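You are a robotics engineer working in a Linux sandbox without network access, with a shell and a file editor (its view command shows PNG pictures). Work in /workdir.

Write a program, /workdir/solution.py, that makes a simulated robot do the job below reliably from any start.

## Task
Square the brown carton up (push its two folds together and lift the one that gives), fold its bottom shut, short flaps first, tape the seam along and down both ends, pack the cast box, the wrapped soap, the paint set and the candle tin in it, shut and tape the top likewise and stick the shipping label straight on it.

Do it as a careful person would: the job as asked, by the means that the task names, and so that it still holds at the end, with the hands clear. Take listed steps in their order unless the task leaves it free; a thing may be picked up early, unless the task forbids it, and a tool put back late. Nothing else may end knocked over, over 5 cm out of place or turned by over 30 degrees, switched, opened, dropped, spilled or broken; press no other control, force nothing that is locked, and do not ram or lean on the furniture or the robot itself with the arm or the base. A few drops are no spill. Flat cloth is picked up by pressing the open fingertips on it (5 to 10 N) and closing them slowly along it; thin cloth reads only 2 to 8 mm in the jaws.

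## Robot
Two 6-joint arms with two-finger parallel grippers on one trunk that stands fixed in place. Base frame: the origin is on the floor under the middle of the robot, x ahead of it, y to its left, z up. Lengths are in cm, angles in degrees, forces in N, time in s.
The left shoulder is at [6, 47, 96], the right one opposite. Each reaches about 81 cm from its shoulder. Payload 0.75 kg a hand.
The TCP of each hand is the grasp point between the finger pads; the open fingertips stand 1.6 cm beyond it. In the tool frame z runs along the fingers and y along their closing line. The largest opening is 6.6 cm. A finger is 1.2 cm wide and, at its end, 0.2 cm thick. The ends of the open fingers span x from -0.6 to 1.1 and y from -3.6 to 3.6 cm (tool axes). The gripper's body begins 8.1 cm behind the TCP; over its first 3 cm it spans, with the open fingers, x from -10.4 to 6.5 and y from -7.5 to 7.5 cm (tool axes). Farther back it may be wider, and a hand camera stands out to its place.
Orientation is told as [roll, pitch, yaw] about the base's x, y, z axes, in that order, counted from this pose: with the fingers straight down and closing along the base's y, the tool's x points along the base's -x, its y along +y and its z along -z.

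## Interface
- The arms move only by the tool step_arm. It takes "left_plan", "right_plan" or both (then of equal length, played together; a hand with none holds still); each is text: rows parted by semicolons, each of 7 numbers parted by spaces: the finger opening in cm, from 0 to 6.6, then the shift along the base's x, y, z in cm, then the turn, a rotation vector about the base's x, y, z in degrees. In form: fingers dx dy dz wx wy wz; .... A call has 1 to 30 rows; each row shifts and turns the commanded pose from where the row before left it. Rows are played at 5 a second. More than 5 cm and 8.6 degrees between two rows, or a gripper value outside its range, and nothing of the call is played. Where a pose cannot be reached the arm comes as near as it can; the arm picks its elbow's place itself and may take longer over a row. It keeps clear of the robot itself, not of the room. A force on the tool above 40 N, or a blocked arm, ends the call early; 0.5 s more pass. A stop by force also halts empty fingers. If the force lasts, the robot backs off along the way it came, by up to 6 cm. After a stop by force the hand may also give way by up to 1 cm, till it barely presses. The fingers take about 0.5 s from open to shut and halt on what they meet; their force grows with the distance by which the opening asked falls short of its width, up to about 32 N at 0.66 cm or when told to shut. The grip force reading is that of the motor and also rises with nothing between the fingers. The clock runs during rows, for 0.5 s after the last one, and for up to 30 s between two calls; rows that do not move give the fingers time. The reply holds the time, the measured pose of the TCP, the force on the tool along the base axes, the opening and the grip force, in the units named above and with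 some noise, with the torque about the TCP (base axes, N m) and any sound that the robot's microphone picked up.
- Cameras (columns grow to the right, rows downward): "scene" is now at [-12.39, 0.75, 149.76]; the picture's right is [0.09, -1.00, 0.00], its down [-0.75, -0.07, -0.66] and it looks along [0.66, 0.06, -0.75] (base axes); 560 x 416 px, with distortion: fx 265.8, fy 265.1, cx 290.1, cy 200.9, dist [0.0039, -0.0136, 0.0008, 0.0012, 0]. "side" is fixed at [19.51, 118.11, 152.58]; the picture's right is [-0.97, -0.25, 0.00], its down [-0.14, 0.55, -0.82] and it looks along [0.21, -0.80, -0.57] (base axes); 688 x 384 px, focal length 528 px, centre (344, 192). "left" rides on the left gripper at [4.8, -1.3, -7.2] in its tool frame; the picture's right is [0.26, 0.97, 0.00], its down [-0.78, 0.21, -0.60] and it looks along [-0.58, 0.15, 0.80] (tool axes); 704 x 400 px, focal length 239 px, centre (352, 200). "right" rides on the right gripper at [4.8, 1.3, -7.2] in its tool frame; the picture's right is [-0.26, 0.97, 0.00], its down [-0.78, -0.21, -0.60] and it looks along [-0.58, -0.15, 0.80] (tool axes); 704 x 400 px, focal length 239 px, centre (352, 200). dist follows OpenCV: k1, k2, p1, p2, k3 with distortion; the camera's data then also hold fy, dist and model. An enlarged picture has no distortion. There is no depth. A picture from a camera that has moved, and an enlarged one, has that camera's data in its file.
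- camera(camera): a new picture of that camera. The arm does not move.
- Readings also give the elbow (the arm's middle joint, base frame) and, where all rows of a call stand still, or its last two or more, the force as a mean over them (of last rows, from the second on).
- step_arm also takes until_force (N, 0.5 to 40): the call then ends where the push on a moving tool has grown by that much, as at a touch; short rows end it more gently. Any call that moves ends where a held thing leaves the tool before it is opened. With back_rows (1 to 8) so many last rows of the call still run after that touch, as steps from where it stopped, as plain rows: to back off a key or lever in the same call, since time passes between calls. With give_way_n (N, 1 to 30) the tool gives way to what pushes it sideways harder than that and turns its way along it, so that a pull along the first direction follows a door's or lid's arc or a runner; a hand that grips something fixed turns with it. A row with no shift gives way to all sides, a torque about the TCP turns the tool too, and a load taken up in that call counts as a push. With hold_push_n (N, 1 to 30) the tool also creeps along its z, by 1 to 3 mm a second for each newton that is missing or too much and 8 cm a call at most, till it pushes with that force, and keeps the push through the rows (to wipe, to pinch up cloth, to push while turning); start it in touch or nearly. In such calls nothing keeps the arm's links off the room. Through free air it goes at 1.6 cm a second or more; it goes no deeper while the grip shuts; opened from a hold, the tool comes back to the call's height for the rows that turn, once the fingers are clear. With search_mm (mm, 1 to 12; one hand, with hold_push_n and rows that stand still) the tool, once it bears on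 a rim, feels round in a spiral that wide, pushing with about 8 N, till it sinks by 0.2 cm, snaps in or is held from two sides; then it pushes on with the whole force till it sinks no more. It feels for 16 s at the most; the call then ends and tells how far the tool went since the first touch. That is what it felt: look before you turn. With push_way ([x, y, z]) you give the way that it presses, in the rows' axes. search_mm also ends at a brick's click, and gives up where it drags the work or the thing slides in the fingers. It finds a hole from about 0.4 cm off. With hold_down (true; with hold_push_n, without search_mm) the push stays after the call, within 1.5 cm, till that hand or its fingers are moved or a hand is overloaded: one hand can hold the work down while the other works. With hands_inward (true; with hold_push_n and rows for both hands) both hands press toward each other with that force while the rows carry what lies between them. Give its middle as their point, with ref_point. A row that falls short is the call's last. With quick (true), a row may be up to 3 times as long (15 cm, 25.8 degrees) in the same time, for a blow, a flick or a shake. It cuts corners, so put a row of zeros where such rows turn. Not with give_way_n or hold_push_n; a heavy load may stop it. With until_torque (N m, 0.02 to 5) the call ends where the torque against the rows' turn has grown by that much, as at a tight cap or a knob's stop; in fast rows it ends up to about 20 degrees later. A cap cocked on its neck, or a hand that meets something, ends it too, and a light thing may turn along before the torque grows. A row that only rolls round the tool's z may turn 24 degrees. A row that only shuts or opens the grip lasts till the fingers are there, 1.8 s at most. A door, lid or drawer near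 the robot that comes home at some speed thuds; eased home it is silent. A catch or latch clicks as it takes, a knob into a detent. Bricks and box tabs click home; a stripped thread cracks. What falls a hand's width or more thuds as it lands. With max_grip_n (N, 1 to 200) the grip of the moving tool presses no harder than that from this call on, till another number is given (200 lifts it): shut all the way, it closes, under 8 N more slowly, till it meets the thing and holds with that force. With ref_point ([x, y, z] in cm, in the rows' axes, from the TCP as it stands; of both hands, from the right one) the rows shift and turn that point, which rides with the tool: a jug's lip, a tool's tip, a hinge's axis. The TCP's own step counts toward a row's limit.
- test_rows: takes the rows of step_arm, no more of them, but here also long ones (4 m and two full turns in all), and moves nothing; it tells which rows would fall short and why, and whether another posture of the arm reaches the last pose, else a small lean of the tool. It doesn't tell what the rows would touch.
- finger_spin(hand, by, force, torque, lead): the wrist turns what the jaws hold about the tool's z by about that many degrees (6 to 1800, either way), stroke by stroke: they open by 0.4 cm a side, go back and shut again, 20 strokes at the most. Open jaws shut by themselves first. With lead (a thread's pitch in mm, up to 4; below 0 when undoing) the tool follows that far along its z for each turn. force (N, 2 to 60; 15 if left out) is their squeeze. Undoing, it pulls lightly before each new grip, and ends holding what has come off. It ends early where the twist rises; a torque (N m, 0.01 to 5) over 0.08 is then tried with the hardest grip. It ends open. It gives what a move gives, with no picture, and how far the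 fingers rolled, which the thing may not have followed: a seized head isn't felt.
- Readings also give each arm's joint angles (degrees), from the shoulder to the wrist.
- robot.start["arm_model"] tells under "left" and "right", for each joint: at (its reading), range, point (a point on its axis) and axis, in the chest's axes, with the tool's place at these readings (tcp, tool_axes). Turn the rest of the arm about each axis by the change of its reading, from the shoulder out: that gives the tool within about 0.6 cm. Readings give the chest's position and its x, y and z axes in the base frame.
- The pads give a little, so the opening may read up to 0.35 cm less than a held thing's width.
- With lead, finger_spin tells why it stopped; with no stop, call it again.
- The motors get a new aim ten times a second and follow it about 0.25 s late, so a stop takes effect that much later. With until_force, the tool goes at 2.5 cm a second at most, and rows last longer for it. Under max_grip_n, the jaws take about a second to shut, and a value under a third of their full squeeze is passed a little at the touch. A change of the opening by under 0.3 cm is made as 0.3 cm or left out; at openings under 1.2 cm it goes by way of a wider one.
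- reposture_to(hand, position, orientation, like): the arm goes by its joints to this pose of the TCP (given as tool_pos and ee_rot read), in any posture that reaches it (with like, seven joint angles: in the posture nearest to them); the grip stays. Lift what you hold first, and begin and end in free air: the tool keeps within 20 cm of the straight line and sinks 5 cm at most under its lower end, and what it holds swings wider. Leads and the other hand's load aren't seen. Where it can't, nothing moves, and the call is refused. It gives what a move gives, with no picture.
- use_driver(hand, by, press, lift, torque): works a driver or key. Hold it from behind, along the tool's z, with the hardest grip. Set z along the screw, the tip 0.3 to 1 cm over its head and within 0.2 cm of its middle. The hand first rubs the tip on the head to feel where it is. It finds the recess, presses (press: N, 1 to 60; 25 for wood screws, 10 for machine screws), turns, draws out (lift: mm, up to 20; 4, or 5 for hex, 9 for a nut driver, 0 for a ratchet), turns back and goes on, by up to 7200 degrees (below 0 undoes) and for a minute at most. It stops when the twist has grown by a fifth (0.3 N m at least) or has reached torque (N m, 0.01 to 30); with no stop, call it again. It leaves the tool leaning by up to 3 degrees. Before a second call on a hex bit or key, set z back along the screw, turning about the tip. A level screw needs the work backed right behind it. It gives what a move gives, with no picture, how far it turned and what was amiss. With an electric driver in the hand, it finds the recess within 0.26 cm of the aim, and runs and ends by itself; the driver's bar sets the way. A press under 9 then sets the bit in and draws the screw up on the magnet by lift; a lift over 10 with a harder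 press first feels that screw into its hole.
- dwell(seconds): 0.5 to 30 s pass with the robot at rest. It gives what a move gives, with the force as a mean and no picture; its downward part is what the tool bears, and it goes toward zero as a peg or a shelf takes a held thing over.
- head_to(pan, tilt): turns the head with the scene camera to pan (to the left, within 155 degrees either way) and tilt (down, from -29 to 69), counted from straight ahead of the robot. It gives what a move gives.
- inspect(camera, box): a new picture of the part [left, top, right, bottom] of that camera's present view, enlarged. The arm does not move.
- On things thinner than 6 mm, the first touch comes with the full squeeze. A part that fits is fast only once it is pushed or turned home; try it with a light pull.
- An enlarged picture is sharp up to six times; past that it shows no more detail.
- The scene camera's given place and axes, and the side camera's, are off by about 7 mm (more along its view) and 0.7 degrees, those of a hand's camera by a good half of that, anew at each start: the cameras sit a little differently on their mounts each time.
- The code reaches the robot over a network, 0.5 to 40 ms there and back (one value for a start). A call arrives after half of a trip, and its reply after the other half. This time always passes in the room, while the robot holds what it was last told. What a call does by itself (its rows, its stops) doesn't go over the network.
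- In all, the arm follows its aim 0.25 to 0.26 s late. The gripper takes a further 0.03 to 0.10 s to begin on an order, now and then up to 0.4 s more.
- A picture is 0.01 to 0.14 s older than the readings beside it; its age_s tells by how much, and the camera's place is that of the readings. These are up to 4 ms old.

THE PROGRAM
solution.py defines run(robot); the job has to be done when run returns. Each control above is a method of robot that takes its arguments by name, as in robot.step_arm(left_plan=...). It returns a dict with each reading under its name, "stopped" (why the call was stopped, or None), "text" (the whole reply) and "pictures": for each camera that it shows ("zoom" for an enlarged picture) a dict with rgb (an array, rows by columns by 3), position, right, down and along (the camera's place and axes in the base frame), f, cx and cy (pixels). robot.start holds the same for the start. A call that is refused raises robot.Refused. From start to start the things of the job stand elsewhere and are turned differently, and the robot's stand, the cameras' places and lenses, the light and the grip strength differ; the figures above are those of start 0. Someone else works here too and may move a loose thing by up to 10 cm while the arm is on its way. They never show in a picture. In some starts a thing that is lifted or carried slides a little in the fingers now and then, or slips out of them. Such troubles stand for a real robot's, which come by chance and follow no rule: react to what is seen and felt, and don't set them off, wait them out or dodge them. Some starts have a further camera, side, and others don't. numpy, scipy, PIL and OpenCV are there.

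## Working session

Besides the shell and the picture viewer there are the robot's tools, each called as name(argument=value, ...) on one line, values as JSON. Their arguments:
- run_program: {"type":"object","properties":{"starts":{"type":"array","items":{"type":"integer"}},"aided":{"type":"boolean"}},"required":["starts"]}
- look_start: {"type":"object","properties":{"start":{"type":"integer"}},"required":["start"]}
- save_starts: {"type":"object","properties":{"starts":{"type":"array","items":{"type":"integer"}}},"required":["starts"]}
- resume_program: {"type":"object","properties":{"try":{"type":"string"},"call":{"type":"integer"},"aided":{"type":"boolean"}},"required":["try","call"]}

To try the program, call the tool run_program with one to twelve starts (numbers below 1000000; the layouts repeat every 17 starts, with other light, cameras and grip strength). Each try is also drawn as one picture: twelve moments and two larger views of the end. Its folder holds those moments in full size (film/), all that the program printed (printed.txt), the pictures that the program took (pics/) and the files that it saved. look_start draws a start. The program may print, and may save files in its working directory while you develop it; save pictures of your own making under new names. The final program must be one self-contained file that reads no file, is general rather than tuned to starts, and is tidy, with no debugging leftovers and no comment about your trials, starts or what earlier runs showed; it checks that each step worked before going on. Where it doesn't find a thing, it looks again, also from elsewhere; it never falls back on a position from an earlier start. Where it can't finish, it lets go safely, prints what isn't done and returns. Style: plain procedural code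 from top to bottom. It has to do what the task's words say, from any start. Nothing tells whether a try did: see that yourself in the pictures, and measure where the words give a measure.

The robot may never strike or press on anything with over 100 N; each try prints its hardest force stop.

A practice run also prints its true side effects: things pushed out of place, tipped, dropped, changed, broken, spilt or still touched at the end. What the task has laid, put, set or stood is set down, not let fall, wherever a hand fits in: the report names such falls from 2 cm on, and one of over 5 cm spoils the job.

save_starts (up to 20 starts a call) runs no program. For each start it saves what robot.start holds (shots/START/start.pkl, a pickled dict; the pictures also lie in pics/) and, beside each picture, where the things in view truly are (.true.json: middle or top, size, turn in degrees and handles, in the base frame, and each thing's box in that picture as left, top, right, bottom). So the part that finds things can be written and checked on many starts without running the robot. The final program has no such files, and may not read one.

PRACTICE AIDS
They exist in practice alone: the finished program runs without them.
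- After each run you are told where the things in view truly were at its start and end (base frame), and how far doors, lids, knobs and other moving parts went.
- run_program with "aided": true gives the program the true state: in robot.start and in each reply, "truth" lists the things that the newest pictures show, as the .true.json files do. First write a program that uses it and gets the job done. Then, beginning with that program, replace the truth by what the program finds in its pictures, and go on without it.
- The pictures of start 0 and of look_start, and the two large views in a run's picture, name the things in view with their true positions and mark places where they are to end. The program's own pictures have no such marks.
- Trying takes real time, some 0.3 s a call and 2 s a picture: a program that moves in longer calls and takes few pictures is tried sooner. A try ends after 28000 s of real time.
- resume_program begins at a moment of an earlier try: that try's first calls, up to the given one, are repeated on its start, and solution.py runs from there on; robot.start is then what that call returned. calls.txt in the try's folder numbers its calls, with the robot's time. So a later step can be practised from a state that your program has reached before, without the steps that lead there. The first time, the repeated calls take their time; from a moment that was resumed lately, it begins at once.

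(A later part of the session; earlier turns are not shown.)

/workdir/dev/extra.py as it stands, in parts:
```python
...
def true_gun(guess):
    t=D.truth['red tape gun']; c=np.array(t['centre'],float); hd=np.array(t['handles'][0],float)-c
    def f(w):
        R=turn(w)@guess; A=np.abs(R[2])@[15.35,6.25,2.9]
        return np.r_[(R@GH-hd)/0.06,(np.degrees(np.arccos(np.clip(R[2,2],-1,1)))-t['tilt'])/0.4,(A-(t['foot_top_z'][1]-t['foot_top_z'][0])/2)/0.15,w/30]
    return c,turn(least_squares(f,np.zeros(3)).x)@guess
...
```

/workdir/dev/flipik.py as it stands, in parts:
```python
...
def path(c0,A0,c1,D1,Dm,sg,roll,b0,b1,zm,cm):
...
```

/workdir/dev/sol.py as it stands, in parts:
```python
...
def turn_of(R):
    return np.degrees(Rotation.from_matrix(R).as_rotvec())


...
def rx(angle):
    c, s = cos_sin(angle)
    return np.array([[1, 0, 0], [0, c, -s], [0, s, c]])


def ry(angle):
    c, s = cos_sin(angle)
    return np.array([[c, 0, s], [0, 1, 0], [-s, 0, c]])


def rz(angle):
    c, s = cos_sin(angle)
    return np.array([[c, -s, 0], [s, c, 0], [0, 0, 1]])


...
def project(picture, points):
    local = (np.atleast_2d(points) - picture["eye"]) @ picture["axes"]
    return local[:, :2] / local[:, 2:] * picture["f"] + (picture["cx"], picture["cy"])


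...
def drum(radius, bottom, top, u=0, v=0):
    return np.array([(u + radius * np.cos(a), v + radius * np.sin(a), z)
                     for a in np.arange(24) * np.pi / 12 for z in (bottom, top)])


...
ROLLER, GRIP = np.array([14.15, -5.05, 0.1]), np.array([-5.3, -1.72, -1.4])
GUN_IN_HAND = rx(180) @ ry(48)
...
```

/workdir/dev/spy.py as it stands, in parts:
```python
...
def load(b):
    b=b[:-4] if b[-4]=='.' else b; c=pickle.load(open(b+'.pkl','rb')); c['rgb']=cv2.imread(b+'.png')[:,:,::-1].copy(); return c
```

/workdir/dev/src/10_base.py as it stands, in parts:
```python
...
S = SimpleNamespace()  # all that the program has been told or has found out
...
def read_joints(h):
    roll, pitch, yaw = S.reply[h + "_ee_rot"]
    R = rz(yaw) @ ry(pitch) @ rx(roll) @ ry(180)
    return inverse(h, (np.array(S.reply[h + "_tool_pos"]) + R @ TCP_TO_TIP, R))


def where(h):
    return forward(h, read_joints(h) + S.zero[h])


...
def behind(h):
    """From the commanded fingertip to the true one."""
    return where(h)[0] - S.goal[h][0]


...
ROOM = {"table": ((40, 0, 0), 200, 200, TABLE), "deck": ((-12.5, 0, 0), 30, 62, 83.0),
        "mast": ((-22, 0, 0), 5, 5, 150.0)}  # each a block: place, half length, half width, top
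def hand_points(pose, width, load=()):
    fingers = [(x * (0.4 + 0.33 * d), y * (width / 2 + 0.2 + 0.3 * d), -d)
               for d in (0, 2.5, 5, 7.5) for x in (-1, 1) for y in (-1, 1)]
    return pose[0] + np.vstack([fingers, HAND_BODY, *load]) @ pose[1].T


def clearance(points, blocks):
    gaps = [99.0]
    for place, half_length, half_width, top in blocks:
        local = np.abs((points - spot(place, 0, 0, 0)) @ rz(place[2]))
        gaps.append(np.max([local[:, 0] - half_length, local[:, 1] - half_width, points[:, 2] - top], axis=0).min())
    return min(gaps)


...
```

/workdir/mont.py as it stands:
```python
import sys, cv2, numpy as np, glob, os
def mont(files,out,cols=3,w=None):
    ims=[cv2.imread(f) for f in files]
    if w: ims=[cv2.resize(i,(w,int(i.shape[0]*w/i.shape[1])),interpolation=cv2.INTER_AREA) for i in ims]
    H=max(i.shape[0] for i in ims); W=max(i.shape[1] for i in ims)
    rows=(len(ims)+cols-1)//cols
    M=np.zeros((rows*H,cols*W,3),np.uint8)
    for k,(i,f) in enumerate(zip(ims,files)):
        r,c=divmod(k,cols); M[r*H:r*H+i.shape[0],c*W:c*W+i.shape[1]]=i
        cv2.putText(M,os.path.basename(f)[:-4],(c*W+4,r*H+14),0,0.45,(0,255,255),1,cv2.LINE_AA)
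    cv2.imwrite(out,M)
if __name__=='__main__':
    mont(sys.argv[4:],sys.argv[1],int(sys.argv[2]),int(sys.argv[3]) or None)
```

View /workdir/v/a.png

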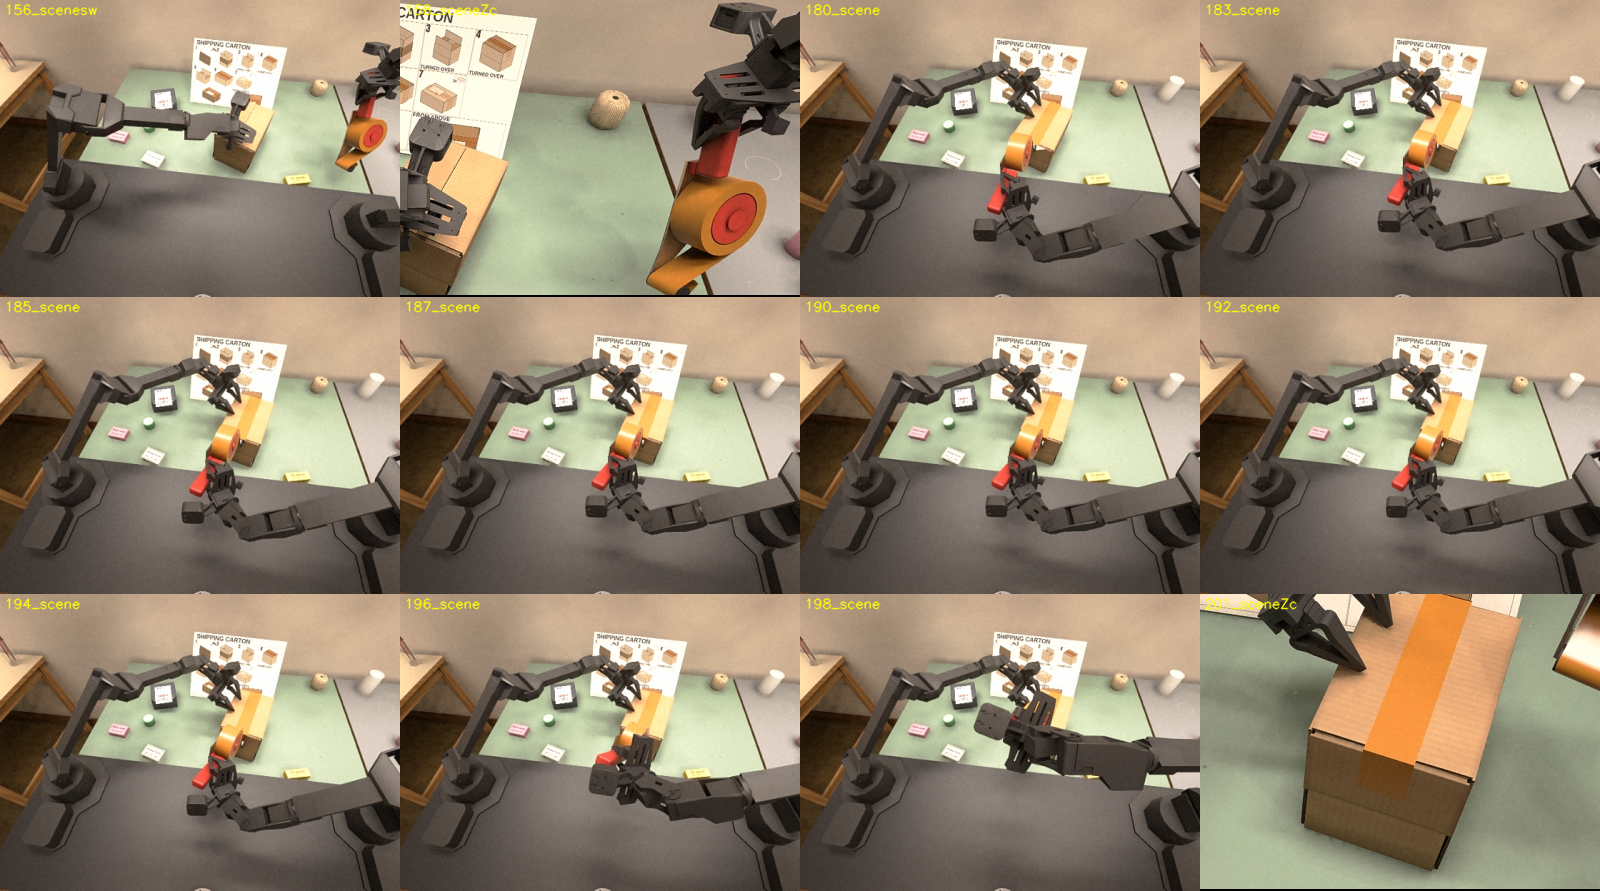

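```bash
cd /workdir && ./lgs 082_start187 6 6 '  carton \[\| carton \[' 140 | head -50; echo; ./lgs 082_start202 6 6 ' carton \[' 140 | head -52
```

```text
190 == 6 packing t=489 wall=914
190 chose [ 45.3 -6.64 218.11] room 0.7
194 pinched r e(-0.3,-0.5,-0.7) F(5,3,-1) w0.3 fbf=89 | (50.4,-12.7,79.0) -142 88
195 shifted r e(-0.3,-0.5,-0.7) F(5,4,0) w0.2 fbf=89 | (50.4,-12.7,79.1) -142 88
199 spread l e(0.2,0.1,0.9) F(-4,4,7) w0.0 fbf=89 kbf=87 ftf=-4 ktf=-112 | (50.4,-12.6,79.8) -142 93
204 chose [ 46.5 -6. 200. ] room 1.3
208 pinched r e(-0.4,-0.7,-0.8) F(-2,-1,-0) w0.2 fbf=89 | (51.0,-13.4,79.5) -142 91
209 shifted r e(-0.4,-0.6,-1.0) F(10,7,1) w0.2 fbf=89 | (49.2,-13.7,79.3) -160 90
213 chose [ 46.64 -5.86 200.63] room 1.3
215 again wrapped soap [ 47.04 32.45 -90.69] err [-0.56 -0.15 -0.69] 1.00
218 holds l e(-0.2,0.1,-0.1) F(-0,-1,4) w5.3 fbf=89 kbf=87 ktf=-56 | (49.1,-13.4,79.7) -160 93
219 chose [ 42. -3. 200.] room 1.3
223 pinched r e(-0.7,-0.3,-1.2) F(1,1,-0) w0.2 fbf=89 | (49.0,-13.6,79.7) -159 92
224 shifted r e(-0.3,-0.4,-0.8) F(9,8,-2) w0.3 fbf=89 | (44.7,-10.8,80.1) -160 93
228 chose [ 42.28 -3.36 200.81] room 1.3
232 set l e(-0.1,-0.0,0.4) F(-1,2,13) w5.3 fbf=89 kbf=87 | (44.8,-11.0,79.7) -160 93
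234 chose [ 42.28 -3.36 200.81] room 1.3
237 again cast box [38.95 32.57 72.03] err [-0.65 -0.13 0.03] 0.99
240 holds l e(-0.1,0.4,-0.0) F(2,-2,4) w5.4 fbf=89 kbf=87 ktf=-57 | (45.0,-11.5,79.0) -160 87
241 chose [ 42.28 -3.36 200.81] room 0.8
249 set l e(-0.2,0.0,-0.3) F(5,-6,10) w5.4 fbf=89 kbf=87 | (45.0,-11.5,79.0) -160 87
251 chose [ 43.4 -4.72 200.44] room 1.3
254 again candle tin [37.97 43.55 0. ] err [-0.53 -0.15 -0. ] 0.95
257 holds l e(-0.3,0.2,0.2) F(-2,0,3) w5.3 kbf=87 ktf=-57 | (45.0,-11.5,79.0) -160 87
258 chose [ 42. 1.5 180. ] room 1.3
262 pinched r e(-0.4,0.2,-0.3) F(1,1,4) w0.3 fbf=89 | (45.0,-11.7,79.0) -160 87
263 shifted r e(0.2,0.1,0.1) F(-7,-11,1) w0.2 fbf=89 | (41.5,-6.1,79.4) -180 91
267 chose [ 42.38 0.94 179.56] room 0.6
271 set l e(-0.1,0.7,-0.3) F(-5,8,8) w5.3 fbf=89 kbf=87 ktf=-77 | (41.0,-20.6,79.7) 180 93
273 chose [ 42.38 0.94 179.56] room 1.3
275 again paint set [ 37.89 -26.31 107.59] err [-1.31 0.19 13.59] 0.69
277 again paint set [ 38.35 -26.31 102.27] err [-0.85 0.19 8.27] 0.62
279 again paint set [ 37.93 -26.43 109.55] err [-1.27 0.07 15.55] 0.70
281 ! arrive<pick_up row 2 (right hand): F passed its limit at 40 N (the readings 
283 ! pick_up<pack row 4 (right hand): F passed its limit at 42 N (the readings 
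283 missed r e(0.0,0.0,0.0) F(-3,-2,10) w4.8 fbf=89 kbf=87 ftf=-7 | (41.1,-21.1,79.0) -180 87
288 again paint set [ 37.67 -26.43 111.83] err [-1.53 0.07 17.83] 0.63
290 ! arrive<pick_up row 2 (right hand): F passed its limit at 43 N (the readings 
292 ! pick_up<pack row 3 (right hand): F passed its limit at 40 N (the readings 
292 missed r e(0.0,0.0,0.0) F(-3,-3,8) w4.8 fbf=89 kbf=87 ftf=-5 | (41.5,-21.2,79.0) -176 87
297 again paint set [ 37.91 -27.27 111.67] err [-1.29 -0.77 17.67] 0.66
299 ! arrive<pick_up row 2 (right hand): F passed its limit at 44 N (the readings 
301 ! pick_up<pack row 4 (right hand): F passed its limit at 41 N (the readings 
301 missed r e(0.0,0.0,0.0) F(-4,-2,11) w4.8 fbf=89 kbf=87 ftf=-7 | (41.8,-21.4,79.0) -174 87
306 again paint set [ 38.65 -26.51 96.39] err [-0.65 0.19 2.39] 0.63
308 again paint set [ 38.31 -26.45 103.47] err [-0.99 0.25 9.47] 0.62
310 again paint set [ 38.51 -26.49 98.75] err [-0.79 0.21 4.75] 0.61
311 ! arrive<pick_up row 4 (right hand): F passed its limit at 41 N (the readings 
313 ! arrive<pick_up row 2 (right hand): F passed its limit at 43 N (the readings 
314 ! pick_up<pack row 6 (right hand): F passed its limit at 43 N (the readings 

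233 == 6 packing t=636 wall=1250
233 chose [ 35.86 -11.94 225.18] room 0.7
237 pinched r e(0.0,-0.0,-0.2) F(3,2,10) w0.2 | (41.1,-17.3,79.0) -135 90
238 shifted r e(0.0,-0.1,-0.2) F(2,3,9) w0.2 | (41.1,-17.3,79.0) -135 90
242 spread l e(0.2,-0.3,1.4) F(-2,4,7) w0.0 ktf=-112 | (41.3,-17.6,79.0) -134 90
247 chose [ 37.5 -13.5 200. ] room 1.3
251 pinched r e(-0.2,-0.1,-0.2) F(1,1,4) w0.2 | (41.4,-17.7,79.0) -135 90
252 shifted r e(-0.1,-0.1,-0.2) F(6,5,-1) w0.2 | (40.1,-20.7,79.0) -160 90
256 chose [ 37.84 -13.56 200.38] room 1.3
259 again wrapped soap [ 37.71 6.96 -28.75] err [ 0.21 -0.04 0.25] 0.65
262 holds l e(0.2,0.0,0.0) F(-2,3,1) w5.2 ktf=-57 | (40.1,-20.7,79.0) -160 90
263 chose [ 37.5 -6. 200. ] room 1.3
267 pinched r e(-0.1,0.0,-0.3) F(1,1,7) w0.2 ktf=-57 | (40.0,-20.7,79.0) -160 90
268 shifted r e(0.6,-0.7,-0.2) F(-6,-12,1) w0.3 ftf=3 ktf=-18 | (40.5,-14.1,79.0) -160 90
275 chose [ 37.5 -6. 200. ] room 1.3
279 pinched r e(-0.2,-0.0,-0.4) F(2,1,6) w0.2 ktf=-41 | (42.1,-19.1,79.0) -161 90
280 shifted r e(0.1,0.1,-0.1) F(-6,-7,-1) w0.2 ktf=-41 | (40.1,-13.1,79.3) -160 90
285 chose [ 38. -6. 201.] room 1.3
289 set l e(-0.1,0.0,0.1) F(-1,6,7) w5.2 ktf=-78 | (46.7,-29.0,79.0) -157 90
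291 chose [ 37.5 -7.5 200. ] room 1.3
300 pinched r e(-0.2,-0.0,-0.2) F(2,1,8) w0.2 | (46.8,-29.2,79.0) -157 90
301 shifted r e(0.2,-0.3,-0.1) F(-5,-4,0) w0.2 | (40.2,-14.9,79.1) -160 90
305 chose [ 38.34 -7.86 200.19] room 1.3
307 again cast box [25.44 7.56 91.4 ] err [ 0.14 -0.04 0.4 ] 0.86
310 holds l e(-0.1,-0.1,-0.2) F(-2,3,4) w5.5 ktf=-54 | (40.2,-14.9,79.0) -160 90
311 chose [ 33. -3. 180.] room 2.0
315 pinched r e(-0.4,-0.2,-0.0) F(-0,-1,6) w0.2 ktf=-54 | (40.3,-15.2,79.0) -160 90
316 shifted r e(0.7,-1.3,-0.0) F(9,-3,1) w0.3 ftf=4 ktf=-6 | (33.4,-12.2,79.0) -178 90
322 chose [ 34.29 -7.53 186.88] room 1.3
326 set l e(-0.0,0.3,-0.6) F(2,-2,2) w5.5 ktf=-56 | (37.1,-32.2,79.0) -173 90
328 chose [ 34.29 -7.53 186.88] room 1.3
331 again candle tin [36.35 21.92 0. ] err [ 0.25 0.02 -0. ] 0.69
334 holds l e(-0.1,0.2,-0.1) F(-2,-0,4) w5.3 ktf=-42 | (37.1,-32.4,79.0) -173 90
335 chose [ 33. -3. 180.] room 2.0
344 pinched r e(-0.4,0.1,-0.3) F(2,0,8) w0.2 ktf=-42 | (37.1,-32.3,79.0) -173 90
345 shifted r e(0.0,-0.0,-0.2) F(-4,-8,2) w0.2 ktf=-42 | (33.1,-10.7,79.0) -179 90
349 chose [ 33.52 -3. 180.38] room 2.0
353 set l e(0.0,0.4,-0.1) F(-1,0,5) w5.3 ktf=-58 | (32.5,-23.1,82.3) -179 103
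355 chose [ 33.52 -3. 180.38] room 2.0
357 again paint set [ 24.7 -47.05 -86.83] err [ 0.2 -0.05 1.17] 0.75
359 ! pick_up<pack ["right hand out of reach, approached as far as the arm can: row 1 (row 1: the arm would meet the robot's body; short by 
359 missed r e(0.0,0.0,0.0) F(1,-0,3) w4.9 ktf=-42 | (32.6,-24.1,79.0) -179 90
364 again paint set [ 24.72 -47.07 -87.63] err [ 0.22 -0.07 0.37] 0.79
366 ! pick_up<pack ["right hand out of reach, approached as far as the arm can: row 2 (row 2: the arm would meet the robot's body; short by 
366 missed r e(0.0,0.0,0.0) F(1,0,4) w4.9 ktf=-42 | (32.6,-24.1,79.0) -179 90
371 again paint set [ 24.68 -47.09 -88.35] err [ 0.18 -0.09 -0.35] 0.78
373 ! pick_up<pack ["right hand out of reach, approached as far as the arm can: row 1 (row 1: the arm would meet the robot's body; short by 
373 missed r e(0.0,0.0,0.0) F(1,-0,3) w4.9 ktf=-42 | (32.6,-24.1,79.0) -179 90
378 again paint set [ 24.72 -47.05 -87.63] err [ 0.22 -0.05 0.37] 0.74
380 ! pick_up<pack ["right hand out of reach, approached as far as the arm can: row 2 (row 2: the arm would meet the robot's body; short by 
380 missed r e(0.0,0.0,0.0) F(1,2,2) w4.9 ktf=-42 | (32.6,-24.1,79.0) -179 90
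383 FAILED Trouble('I cannot take hold of the paint set') ktf=-42 | (32.6,-24.1,79.0) -179 90 
```

```bash
cd /workdir && cat > /tmp/a1.py <<'E'
import sys,pickle; sys.path.insert(0,'/workdir/dev')
from world import *
for run,ns in (('082_start202',(358,359,366)),('082_start197',(363,364,365))):
    H={h['n']:h for h in pickle.load(open('runs/%s/hist.pkl'%run,'rb')) if h['name']!='test_rows'}
    ck=pickle.load(open('runs/%s/ck/06.pkl'%run,'rb')); vars(S).update(ck['S'])
    for n in ns:
        S.reply=H[n]['r']; z=S.zero['right']; S.zero['right']=0*z; p=where('right'); S.zero['right']=z
        pts=hand_points(p,4.9); d=[clearance(q[None],[ROOM['deck']]) for q in pts]; i=np.argmin(d)
        print(run,n,p[0],p[1][:,2].round(2),p[1][:,0].round(2),'q',read_joints('right'),'deck %.1f'%d[i],pts[i],[l for l in H[n]['r']['text'].split('\n') if 'reach' in l][:1])
E
python3 /tmp/a1.py | cut -c1-420; ls runs/082_start190/film; python3 - <<'E'
import pickle
T=pickle.load(open('/workdir/runs/082_start190/ck/03.pkl','rb'))
for n,t in T['truth'].items():
    if 'centre' in t and not n.startswith('brown carton '): print(n,t['centre'],t.get('yaw'))
print(T['S']['table_x'])
E
```

```text
082_start202 358 [ 24.2 -46.9  79. ] [-0. -0. -1.] [ 0. -1.  0.] q [  2.4  -5.4 154.8  -2.1  31.1 -85.9] deck 2.6 [ 20.1 -44.8  84. ] []
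082_start202 359 [ 24.1 -46.9  78.9] [-0. -0. -1.] [ 0. -1.  0.] q [  2.4  -5.2 155.   -2.1  30.7 -85.9] deck 2.5 [ 20.  -44.8  83.9] ["right hand out of reach, approached as far as the arm can: row 1 (row 1: the arm would meet the robot's body; short by 0.4 cm and 0.0 degrees)"]
082_start202 366 [ 24.1 -46.9  78.5] [-0. -0. -1.] [-0. -1.  0.] q [  1.9  -3.7 154.8  -1.5  29.8 -86.3] deck 2.5 [ 20.  -48.9  83.6] ["right hand out of reach, approached as far as the arm can: row 2 (row 2: the arm would meet the robot's body; short by 0.5 cm and 0.0 degrees)"]
082_start197 363 [ 22.3 -46.9  80.1] [-0.1  0.  -1. ] [-0.1  1.   0.1] q [ -2.9  -6.8 153.3   2.6  40.6  76.7] deck 1.6 [ 19.1 -46.3  83. ] ["right hand out of reach, approached as far as the arm can: row 19 (row 19: the arm would meet the robot's body; short by 1.3 cm and 5.0 degrees)"]
082_start197 364 [ 22.3 -46.9  80.1] [-0.1  0.  -1. ] [-0.1  1.   0.1] q [ -2.9  -6.9 153.3   2.6  40.5  76.7] deck 1.6 [ 19.1 -46.3  83. ] ["right hand out of reach, approached as far as the arm can: row 1 (row 1: the arm would meet the robot's body; short by 1.2 cm and 3.0 degrees)"]
082_start197 365 [ 22.3 -46.9  80.1] [-0.1  0.  -1. ] [-0.1  1.   0.1] q [ -2.9  -6.8 153.3   2.6  40.5  76.7] deck 1.5 [ 19.  -46.3  83. ] ["right hand out of reach, approached as far as the arm can: row 1 (row 1: the arm would meet the robot's body; short by 1.3 cm and 3.0 degrees)"]
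00_0s.png
01_7s.png
02_19s.png
03_35s.png
04_62s.png
05_95s.png
06_100s.png
07_117s.png
08_132s.png
09_156s.png
10_173s.png
11_191s.png
brown carton [37.2, -15.8, 74.2] -83.0
cast box [30.8, 26.5, 75.5] 46.0
wrapped soap [28.6, 10.8, 75.3] -73.0
paint set [23.4, -33.4, 75.6] -103.0
candle tin [41.3, 27.5, 75.8] -148.0
shipping label [40.7, 11.0, 81.5] -126.0
label feeder [42.8, 9.5, 77.7] -126.0
red tape gun [45.0, -54.9, 76.9] 34.0
leaflet [73.7, -17.9, 87.3] -93.0
(18, np.float64(62.5))
```

```bash
cd /workdir && python3 mont.py v/a.png 3 520 $(ls runs/082_start190/film/*.png | tail -4) $(ls runs/082_start190/my/066*.png) $(ls runs/082_start191/my/047*.png)
```

```text
(no output)
```

View /workdir/v/a.png

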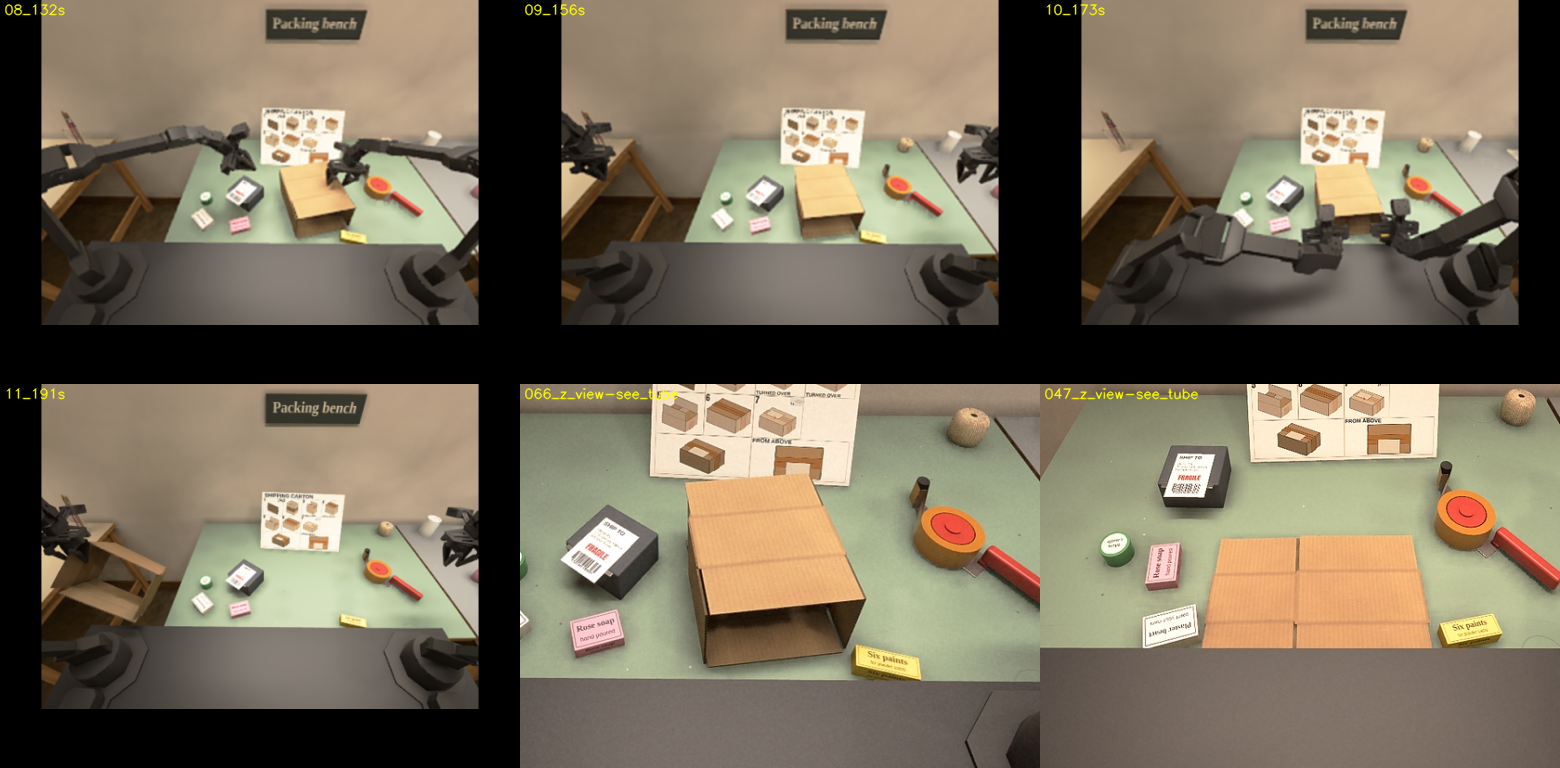

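```bash
cd /workdir
ls runs/03[4-9]*/my/*right*.pkl runs/04[0-2]*/my/*right*.pkl | tr '\n' ' '; python3 - <<'E'
import pickle,glob
f=sorted(glob.glob('/workdir/runs/03[5-9]*/my/*_right.pkl'))[0]
c=pickle.load(open(f,'rb')); print(f,{k:(v if k not in('truth','S','reply') else type(v)) for k,v in c.items()})
print(c.get('truth') and [t for t in (c['truth'].values() if isinstance(c['truth'],dict) else c['truth']) if 'gun' in t['name']])
E
cat $(ls -d runs/042*)/pics/223_right.json
```

```text
runs/034_start11/my/143_rightZ.pkl runs/034_start11/my/152_rightZ.pkl runs/038_start11/my/158_right.pkl runs/038_start11/my/161_right.pkl runs/038_start11/my/164_right.pkl runs/038_start11/my/167_right.pkl runs/038_start11/my/172_right.pkl runs/038_start11/my/176_right.pkl runs/038_start11/my/179_right.pkl runs/038_start11/my/183_right.pkl runs/038_start11/my/189_right.pkl runs/038_start11/my/192_right.pkl runs/038_start11/my/195_right.pkl runs/041_start11/my/152_rightZ.pkl runs/041_start11/my/159_rightZ.pkl runs/042_start11/my/178_rightZ.pkl runs/042_start11/my/181_rightZ.pkl runs/042_start11/my/188_rightZ.pkl runs/042_start11/my/199_rightZ.pkl /workdir/runs/038_start11/my/158_right.pkl {'position': array([ 51.58, -22.92, 112.93]), 'right': array([-0.8293,  0.5227,  0.1976]), 'down': array([0.2486, 0.0284, 0.9682]), 'along': array([ 0.5005,  0.852 , -0.1536]), 'f': 238.8, 'cx': 352.0, 'cy': 200.0, 'age_s': 0.051, 'r': {'stopped': None, 'text': "clock: 236.6\nleft_tool_pos: [30.67, -5.12, 93.4]\nleft_ee_rot: [-0.4, -36.8, -21.8]\nleft_force: [-2.9, 2.3, 18.1]\nleft_torque: [0.21, 0.01, 0.07]\nleft_width: 3.22\nleft_gripper_force: 0.4\nleft_joint angles: [74.0, 31.7, 0.0, 75.7, -35.6, 53.4, 68.8]\nleft_elbow: [11.69, 26.99, 118.41]\nright_tool_pos: [55.96, -15.43, 111.27]\nright_ee_rot: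 [1.3, -45.5, 67.3]\nright_force: [-10.5, -4.6, -8.2]\nright_torque: [-0.08, 0.2, 0.11]\nright_width: 2.17\nright_gripper_force: 33.3\nright_joint angles: [22.1, 27.0, 0.0, 52.8, 33.9, 69.2, -49.1]\nright_elbow: [23.46, -39.89, 120.01]\nright joints allow a turn about the tool's z of: [220.0, -120.0]\nchest position: [-0.02, 0.0, 96.0]\nchest axes: [[1.0, 0.0, 0.0002], [0.0, 1.0, -0.0001], [-0.0002, 0.0001, 1.0]]\nhead pan, tilt: [7.2, 55.4]", 'clock': 236.6, 'left_tool_pos': [30.67, -5.12, 93.4], 'left_ee_rot': [-0.4, -36.8, -21.8], 'left_force': [-2.9, 2.3, 18.1], 'left_torque': [0.21, 0.01, 0.07], 'left_width': 3.22, 'left_gripper_force': 0.4, 'left_joint angles': [74.0, 31.7, 0.0, 75.7, -35.6, 53.4, 68.8], 'left_elbow': [11.69, 26.99, 118.41], 'right_tool_pos': [55.96, -15.43, 111.27], 'right_ee_rot': [1.3, -45.5, 67.3], 'right_force': [-10.5, -4.6, -8.2], 'right_torque': [-0.08, 0.2, 0.11], 'right_width': 2.17, 'right_gripper_force': 33.3, 'right_joint angles': [22.1, 27.0, 0.0, 52.8, 33.9, 69.2, -49.1], 'right_elbow': [23.46, -39.89, 120.01], "right joints allow a turn about the tool's z of": [220.0, -120.0], 'chest position': [-0.02, 0.0, 96.0], 'chest axes': [[1.0, 0.0, 0.0002], [0.0, 1.0, -0.0001], [-0.0002, 0.0001, 1.0]], 'head pan, tilt': [7.2, 55.4], 'truth': [{'name': 'brown carton', 'centre': [34.9, -15.8, 86.4], 'size': [22.0, 9.6, 0.4], 'yaw': -22.0, 'tilt': 90, 'foot_top_z': [81.6, 91.2]}, {'name': 'cast box', 'centre': [25.5, 27.2, 75.5], 'size': [8.4, 5.4, 3.0], 'yaw': -107.0, 'tilt': 0, 'foot_top_z': [74.0, 77.0]}, {'name': 'brown carton inside', 'top': [37.8, -8.7, 90.6], 'size': [20.8, 13.8], 'yaw': -22.0}, {'name': 'wrapped soap', 'centre': [35.7, 46.4, 75.3], 'size': [7.8, 5.2, 2.6], 'yaw': -97.0, 'tilt': 0, 'foot_top_z': [74.0, 76.6]}, {'name': 'paint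 set', 'centre': [23.5, -31.2, 75.6], 'size': [9.2, 3.4, 3.2], 'yaw': -77.0, 'tilt': 0, 'foot_top_z': [74.0, 77.2]}, {'name': 'candle tin', 'centre': [42.9, 34.3, 75.8], 'size': [5.4, 5.4, 3.7], 'yaw': 36.0, 'tilt': 0, 'foot_top_z': [74.0, 77.7]}, {'name': 'shipping label', 'centre': [55.2, 29.6, 81.5], 'size': [7.6, 11.4, 0.0], 'yaw': -72.0, 'tilt': 0, 'foot_top_z': [81.4, 81.6]}, {'name': 'brown carton left bottom flap', 'centre': [30.8, -5.9, 89.7], 'handles': [[34.3, -4.8, 88.8]], 'moves': 'turns', 'axis': [0.37, 0.93, 0.0], 'pivot': [27.4, -4.6, 90.8], 'now': 106.8, 'shut_open': [90.0, 0.0]}, {'name': 'brown carton left wall', 'centre': [27.4, -4.6, 86.4], 'moves': 'turns', 'axis': [0.0, 0.0, 1.0], 'pivot': [30.3, 2.3, 86.4], 'now': 89.8, 'shut_open': [90.0, 0.0]}, {'name': 'red tape gun', 'centre': [57.0, -17.1, 106.4], 'size': [30.7, 12.5, 5.8], 'yaw': 101.0, 'tilt': 94, 'foot_top_z': [90.6, 122.2], 'handles': [[55.6, -17.3, 115.8]]}, {'name': 'brown carton back bottom flap', 'centre': [39.2, -5.1, 91.1], 'handles': [[41.4, -9.2, 91.0]], 'moves': 'turns', 'axis': [0.93, -0.37, 0.0], 'pivot': [40.6, -1.6, 91.2], 'now': 91.4, 'shut_open': [90.0, 0.0]}, {'name': 'brown carton front bottom flap', 'centre': [36.3, -12.3, 91.2], 'handles': [[34.1, -8.2, 91.2]], 'moves': 'turns', 'axis': [-0.93, 0.37, 0.0], 'pivot': [34.9, -15.8, 91.2], 'now': 90.3, 'shut_open': [90.0, 0.0]}, {'name': 'brown carton back wall', 'centre': [40.6, -1.6, 86.4], 'moves': 'turns', 'axis': [0.0, 0.0, 1.0], 'pivot': [50.8, -5.8, 86.4], 'now': 90.2, 'shut_open': [90.0, 0.0]}, {'name': 'brown carton left top flap', 'centre': [27.4, -4.6, 78.1], 'handles': [[27.4, -4.6, 75.2]], 'moves': 'turns', 'axis': [-0.37, -0.93, 0.0], 'pivot': [27.4, -4.6, 82.0], 'now': -0.0, 'shut_open': [90.0, 0.0]}, {'name':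 'brown carton right bottom flap', 'centre': [44.8, -11.5, 89.7], 'handles': [[41.3, -12.6, 88.8]], 'moves': 'turns', 'axis': [-0.37, -0.93, 0.0], 'pivot': [48.2, -12.8, 90.8], 'now': 107.6, 'shut_open': [90.0, 0.0]}, {'name': 'brown carton front top flap', 'centre': [35.1, -15.5, 77.8], 'handles': [[35.2, -15.2, 74.8]], 'moves': 'turns', 'axis': [0.93, -0.37, 0.0], 'pivot': [35.0, -15.8, 81.6], 'now': 5.4, 'shut_open': [90.0, 0.0]}]}, 'truth': <class 'dict'>}
[{'name': 'red tape gun', 'centre': [57.0, -17.1, 106.4], 'size': [30.7, 12.5, 5.8], 'yaw': 100.0, 'tilt': 94, 'foot_top_z': [90.6, 122.2], 'handles': [[55.6, -17.2, 115.8]], 't': 236.6}]
{"position": [7.94, -8.93, 105.84], "right": [-0.626, 0.3752, -0.6837], "down": [-0.6536, 0.2258, 0.7223], "along": [0.4254, 0.899, 0.1039], "f": 238.8, "cx": 352.0, "cy": 200.0, "age_s": 0.049}
```

```bash
cd /workdir && cat > /tmp/g0.py <<'E'
import sys,pickle,glob; sys.path.insert(0,'/workdir/dev')
from world import *
import sol
class D: truth={}; n=0
src=open('/workdir/dev/extra.py').read(); exec(src)
def hand_frame(c,r):
    roll,pitch,yaw=r['right_ee_rot']; R=rz(yaw)@ry(pitch)@rx(roll)@ry(180); p=np.array(r['right_tool_pos'])
    return dict(c,eye=(c['position']-p)@R,axes=R.T@np.column_stack([c['right'],c['down'],c['along']])),p,R
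if __name__=='__main__':
  out=[]
  for f in sorted(glob.glob('runs/038_start11/my/*_right.pkl'))[::2]:
    c=load(f); pic,p,R=hand_frame(c,c['r']); D.truth=c['truth']
    G=R@GUN_IN_HAND; cg,Rg=true_gun(G); print(f[-14:],pic['eye'],turn_of(G.T@Rg),(cg+Rg@GRIP-p)@R)
    im=c['rgb'][:,:,::-1].copy()
    dR=G.T@Rg
    def pr(P): return project(pic,(P-GRIP)@(GUN_IN_HAND@dR).T)
    for z in (-2.5,2.4):
        cv2.polylines(im,[np.int32(pr(drum(5.45,z,z,3.8,0.75)[::2]))],True,(0,255,0),1)
    for z in (-1.7,1.7): cv2.polylines(im,[np.int32(pr(np.array([(-8,-2.82,z),(-2.3,-2.82,z),(-2.3,-.62,z),(-8,-.62,z)])))],False,(255,255,0),1)
    cv2.polylines(im,[np.int32(pr(np.array([(14.15,-5.05,-2.6),(14.15,-5.05,2.6)])))],False,(255,0,255),2)
    cv2.imwrite('/tmp/o%d.png'%len(out),im); out.append('/tmp/o%d.png'%len(out))
  from mont import mont; mont(out,'v/a.png',2)
E
PYTHONPATH=. python3 /tmp/g0.py
```

```text
Traceback (most recent call last):
  File "/tmp/g0.py", line 2, in <module>
    from world import *
  File "/workdir/dev/world.py", line 3, in <module>
    import sol; from sol import *; from spy import load
    ^^^^^^^^^^
  File "/workdir/dev/sol.py", line 4, in <module>
    import cv2
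ModuleNotFoundError: No module named 'cv2'
```

View /workdir/v/a.png

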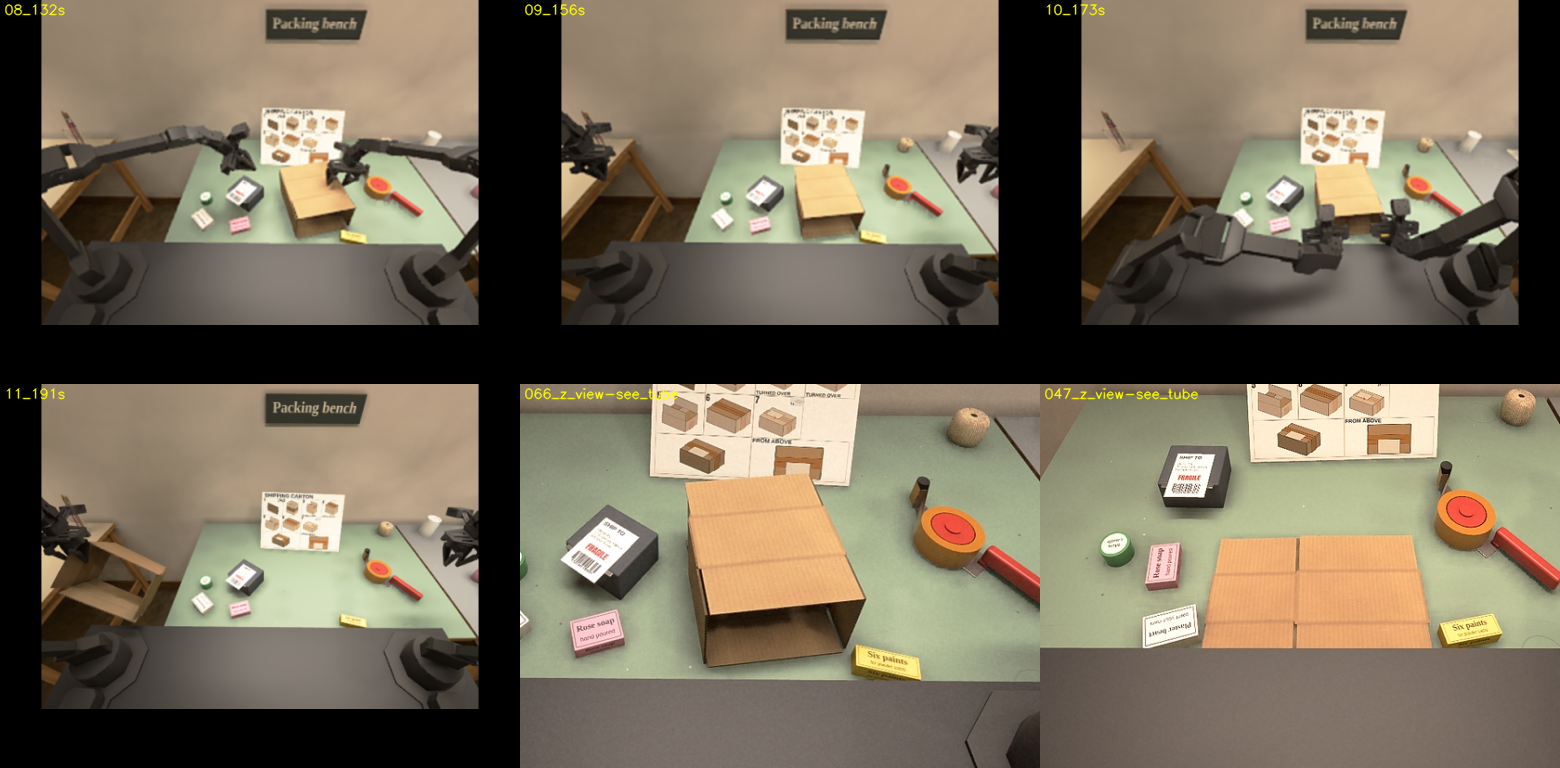

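```bash
cd /workdir && sed -i "s#import sys,pickle,glob; #import sys,pickle,glob; sys.path.insert(0,'/workdir'); #" /tmp/g0.py && python3 /tmp/g0.py && python3 -c "
import cv2; i=cv2.imread('/workdir/v/a.png'); cv2.imwrite('/workdir/v/a.png',i[:800])"
```

```text
/158_right.pkl [ 4.8  1.3 -7.3] [ 2.1  0.6 -1.5] [-0.4 -0.1 -0.5]
/164_right.pkl [ 4.9  1.4 -7.3] [6.9 2.3 4.5] [-0.3 -0.3 -0.4]
/172_right.pkl [ 4.9  1.3 -7.3] [-4.1 -5.6 -2.9] [-0.2  0.1 -0.4]
/179_right.pkl [ 4.8  1.3 -7.3] [ 0.  -5.5 -3. ] [-0.3 -0.  -0.4]
/189_right.pkl [ 4.9  1.4 -7.3] [ 2.6 -5.5 -3.1] [-0.2 -0.1 -0.2]
/195_right.pkl [ 4.9  1.4 -7.3] [ 2.9 -5.2 -2.6] [-0.2  0.1 -0.2]
```

View /workdir/v/a.png

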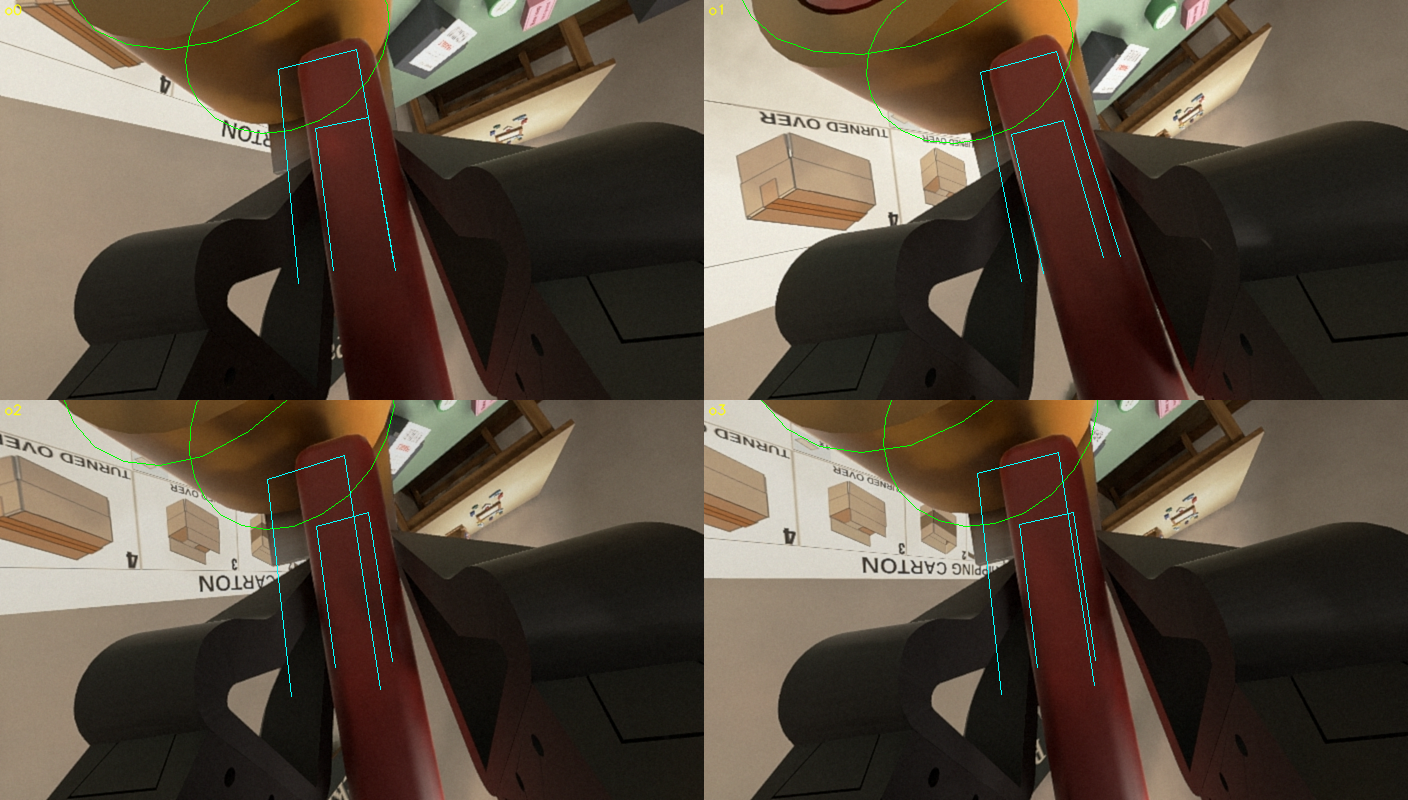

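```bash
cd /workdir && cat > /tmp/a2.py <<'E'
import sys,pickle; sys.path.insert(0,'/workdir/dev')
from world import *
for run,ns in (('082_start197',(124,126,127,130,134,167,168,220,221)),('082_start202',(108,110,111,114)),('082_start192',(126,127,128,131,286,289)),('082_start187',(153,154,155,158))):
    H={h['n']:h for h in pickle.load(open('runs/%s/hist.pkl'%run,'rb')) if h['name']!='test_rows'}
    ck=pickle.load(open('runs/%s/ck/04.pkl'%run,'rb')); vars(S).update(ck['S'])
    for n in ns:
        S.reply=H[n]['r']; S.goal=H[n]['goal']
        print(run[-3:],n,'e',behind('right'),'F',S.reply['right_force'],'Fl',S.reply['left_force'][2],S.reply['right_gripper_force'],H[n]['fl'].split('|')[0],[l for l in S.reply['text'].split('\n') if 'heard' in l])
E
python3 /tmp/a2.py | cut -c1-220; python3 mont.py v/a.png 3 560 runs/082_start197/my/146*.png runs/082_start197/my/237*.png runs/082_start192/my/305*.png
```

```text
197 124 e [ 0.2 -0.5  0.7] F [-8.0, -1.7, -5.7] Fl 9.6 32.1 fbf=90 kbf=89 lbf=99 lw=87 []
197 126 e [ 0.9 -0.4 -0.5] F [4.9, -2.5, -7.9] Fl 10.7 32.2 fbf=90 kbf=89 lbf=99 lw=87 ['heard: rip, rip']
197 127 e [-0.2  0.2  1.8] F [6.2, 3.4, 7.2] Fl 8.5 31.9 fbf=91 kbf=90 lbf=98 lw=91 ['heard: rip, rip']
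197 130 e [-0.2  0.2  1.9] F [3.1, 4.1, 5.3] Fl -0.6 31.5 fbf=91 kbf=90 lbf=98 lw=91 ['heard: snap, rip']
197 134 e [-0.3 -0.1  0.5] F [-0.3, -0.1, -1.6] Fl 15.7 31.9 fbf=91 kbf=90 lbf=98 lw=91 []
197 167 e [ 0.7 -0.3  0.2] F [12.3, 1.1, -2.5] Fl 11.0 31.5 fbf=91 kbf=90 lbf=98 rbf=100 rw=91  ['heard: rip']
197 168 e [-0.1  0.2  1.9] F [3.9, 3.2, 6.4] Fl 12.7 31.8 fbf=91 kbf=90 lbf=98 rbf=100 rw=91  ['heard: rip, snap']
197 220 e [ 0.1 -0.   2.2] F [2.5, 1.7, 10.3] Fl 13.3 32.0 fbf=90 kbf=90 lbf=98 rbf=100 lw=91 rw=91  []
197 221 e [0.  0.3 2.1] F [1.2, -4.1, 4.9] Fl 12.0 31.8 fbf=90 kbf=91 lbf=98 rbf=100 lw=91 rw=91  []
202 108 e [-0.2 -0.5  0.7] F [-8.6, -2.4, -7.6] Fl 12.5 32.8 fbf=91 kbf=90 lbf=106 rbf=107 lw=90  []
202 110 e [ 1.1 -0.3  0.2] F [3.2, -2.7, -5.8] Fl 11.2 32.6 fbf=91 kbf=90 lbf=106 rbf=107 lw=90  ['heard: rip, rip']
202 111 e [0.  0.2 1.8] F [5.5, 2.2, 5.9] Fl 11.8 32.8 fbf=91 kbf=90 lbf=106 rbf=107 lw=90  ['heard: rip']
202 114 e [-0.   0.3  1.7] F [2.8, 4.3, 3.5] Fl -0.1 33.5 fbf=91 kbf=90 lbf=106 rbf=107 lw=90 rw=90  ['heard: rip, rip, rip']
192 126 e [-0.  -0.1 -0.1] F [-9.6, -3.8, -6.5] Fl 8.5 33.1 fbf=91 kbf=89 lbf=98 lw=89  []
192 127 e [ 1.1 -0.7 -0.4] F [1.2, -5.0, -8.7] Fl 10.5 32.8 fbf=91 kbf=89 lbf=98 lw=89  ['heard: rip, rip']
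192 128 e [-0.1  0.1  2. ] F [5.7, 2.2, 7.2] Fl 9.0 32.6 fbf=91 kbf=89 lbf=98 lw=89  ['heard: rip, rip']
192 131 e [-0.3  0.1  1.9] F [-0.2, -5.1, -2.1] Fl -0.3 33.6 fbf=91 kbf=89 lbf=98 lw=89  ['heard: rip, rip, rip']
192 286 e [0.  0.2 1.9] F [5.4, 3.7, 4.0] Fl 10.9 33.2 fbf=90 kbf=90 rbf=90 ftf=91 ktf=90 rtf=93 rw=88  ['heard: rip']
192 289 e [0.1 0.3 1.8] F [2.6, 5.5, 2.8] Fl -0.6 32.9 kbf=90 rbf=90 ftf=91 ktf=90 ltf=98 rtf=93 rw=88  ['heard: rip, rip, rip']
187 153 e [ 0.  -0.  -0.1] F [-12.3, -4.8, -8.0] Fl 7.0 33.2 fbf=87 kbf=85 lbf=100 rbf=99 lw=89  []
187 154 e [ 0.7 -0.3  0.6] F [-8.9, -5.7, -6.7] Fl 5.8 33.1 fbf=88 kbf=86 lbf=100 rbf=99 lw=89  ['heard: rip, rip']
187 155 e [0.  0.3 1.8] F [6.0, 3.2, 5.4] Fl 4.2 33.0 fbf=89 kbf=88 lbf=100 rbf=99 lw=92  ['heard: rip, rip']
187 158 e [-0.1  0.4  1.7] F [3.2, 4.5, 4.3] Fl 0.9 32.9 fbf=89 kbf=88 lbf=100 rbf=99 lw=92  ['heard: rip, rip, rip']
```

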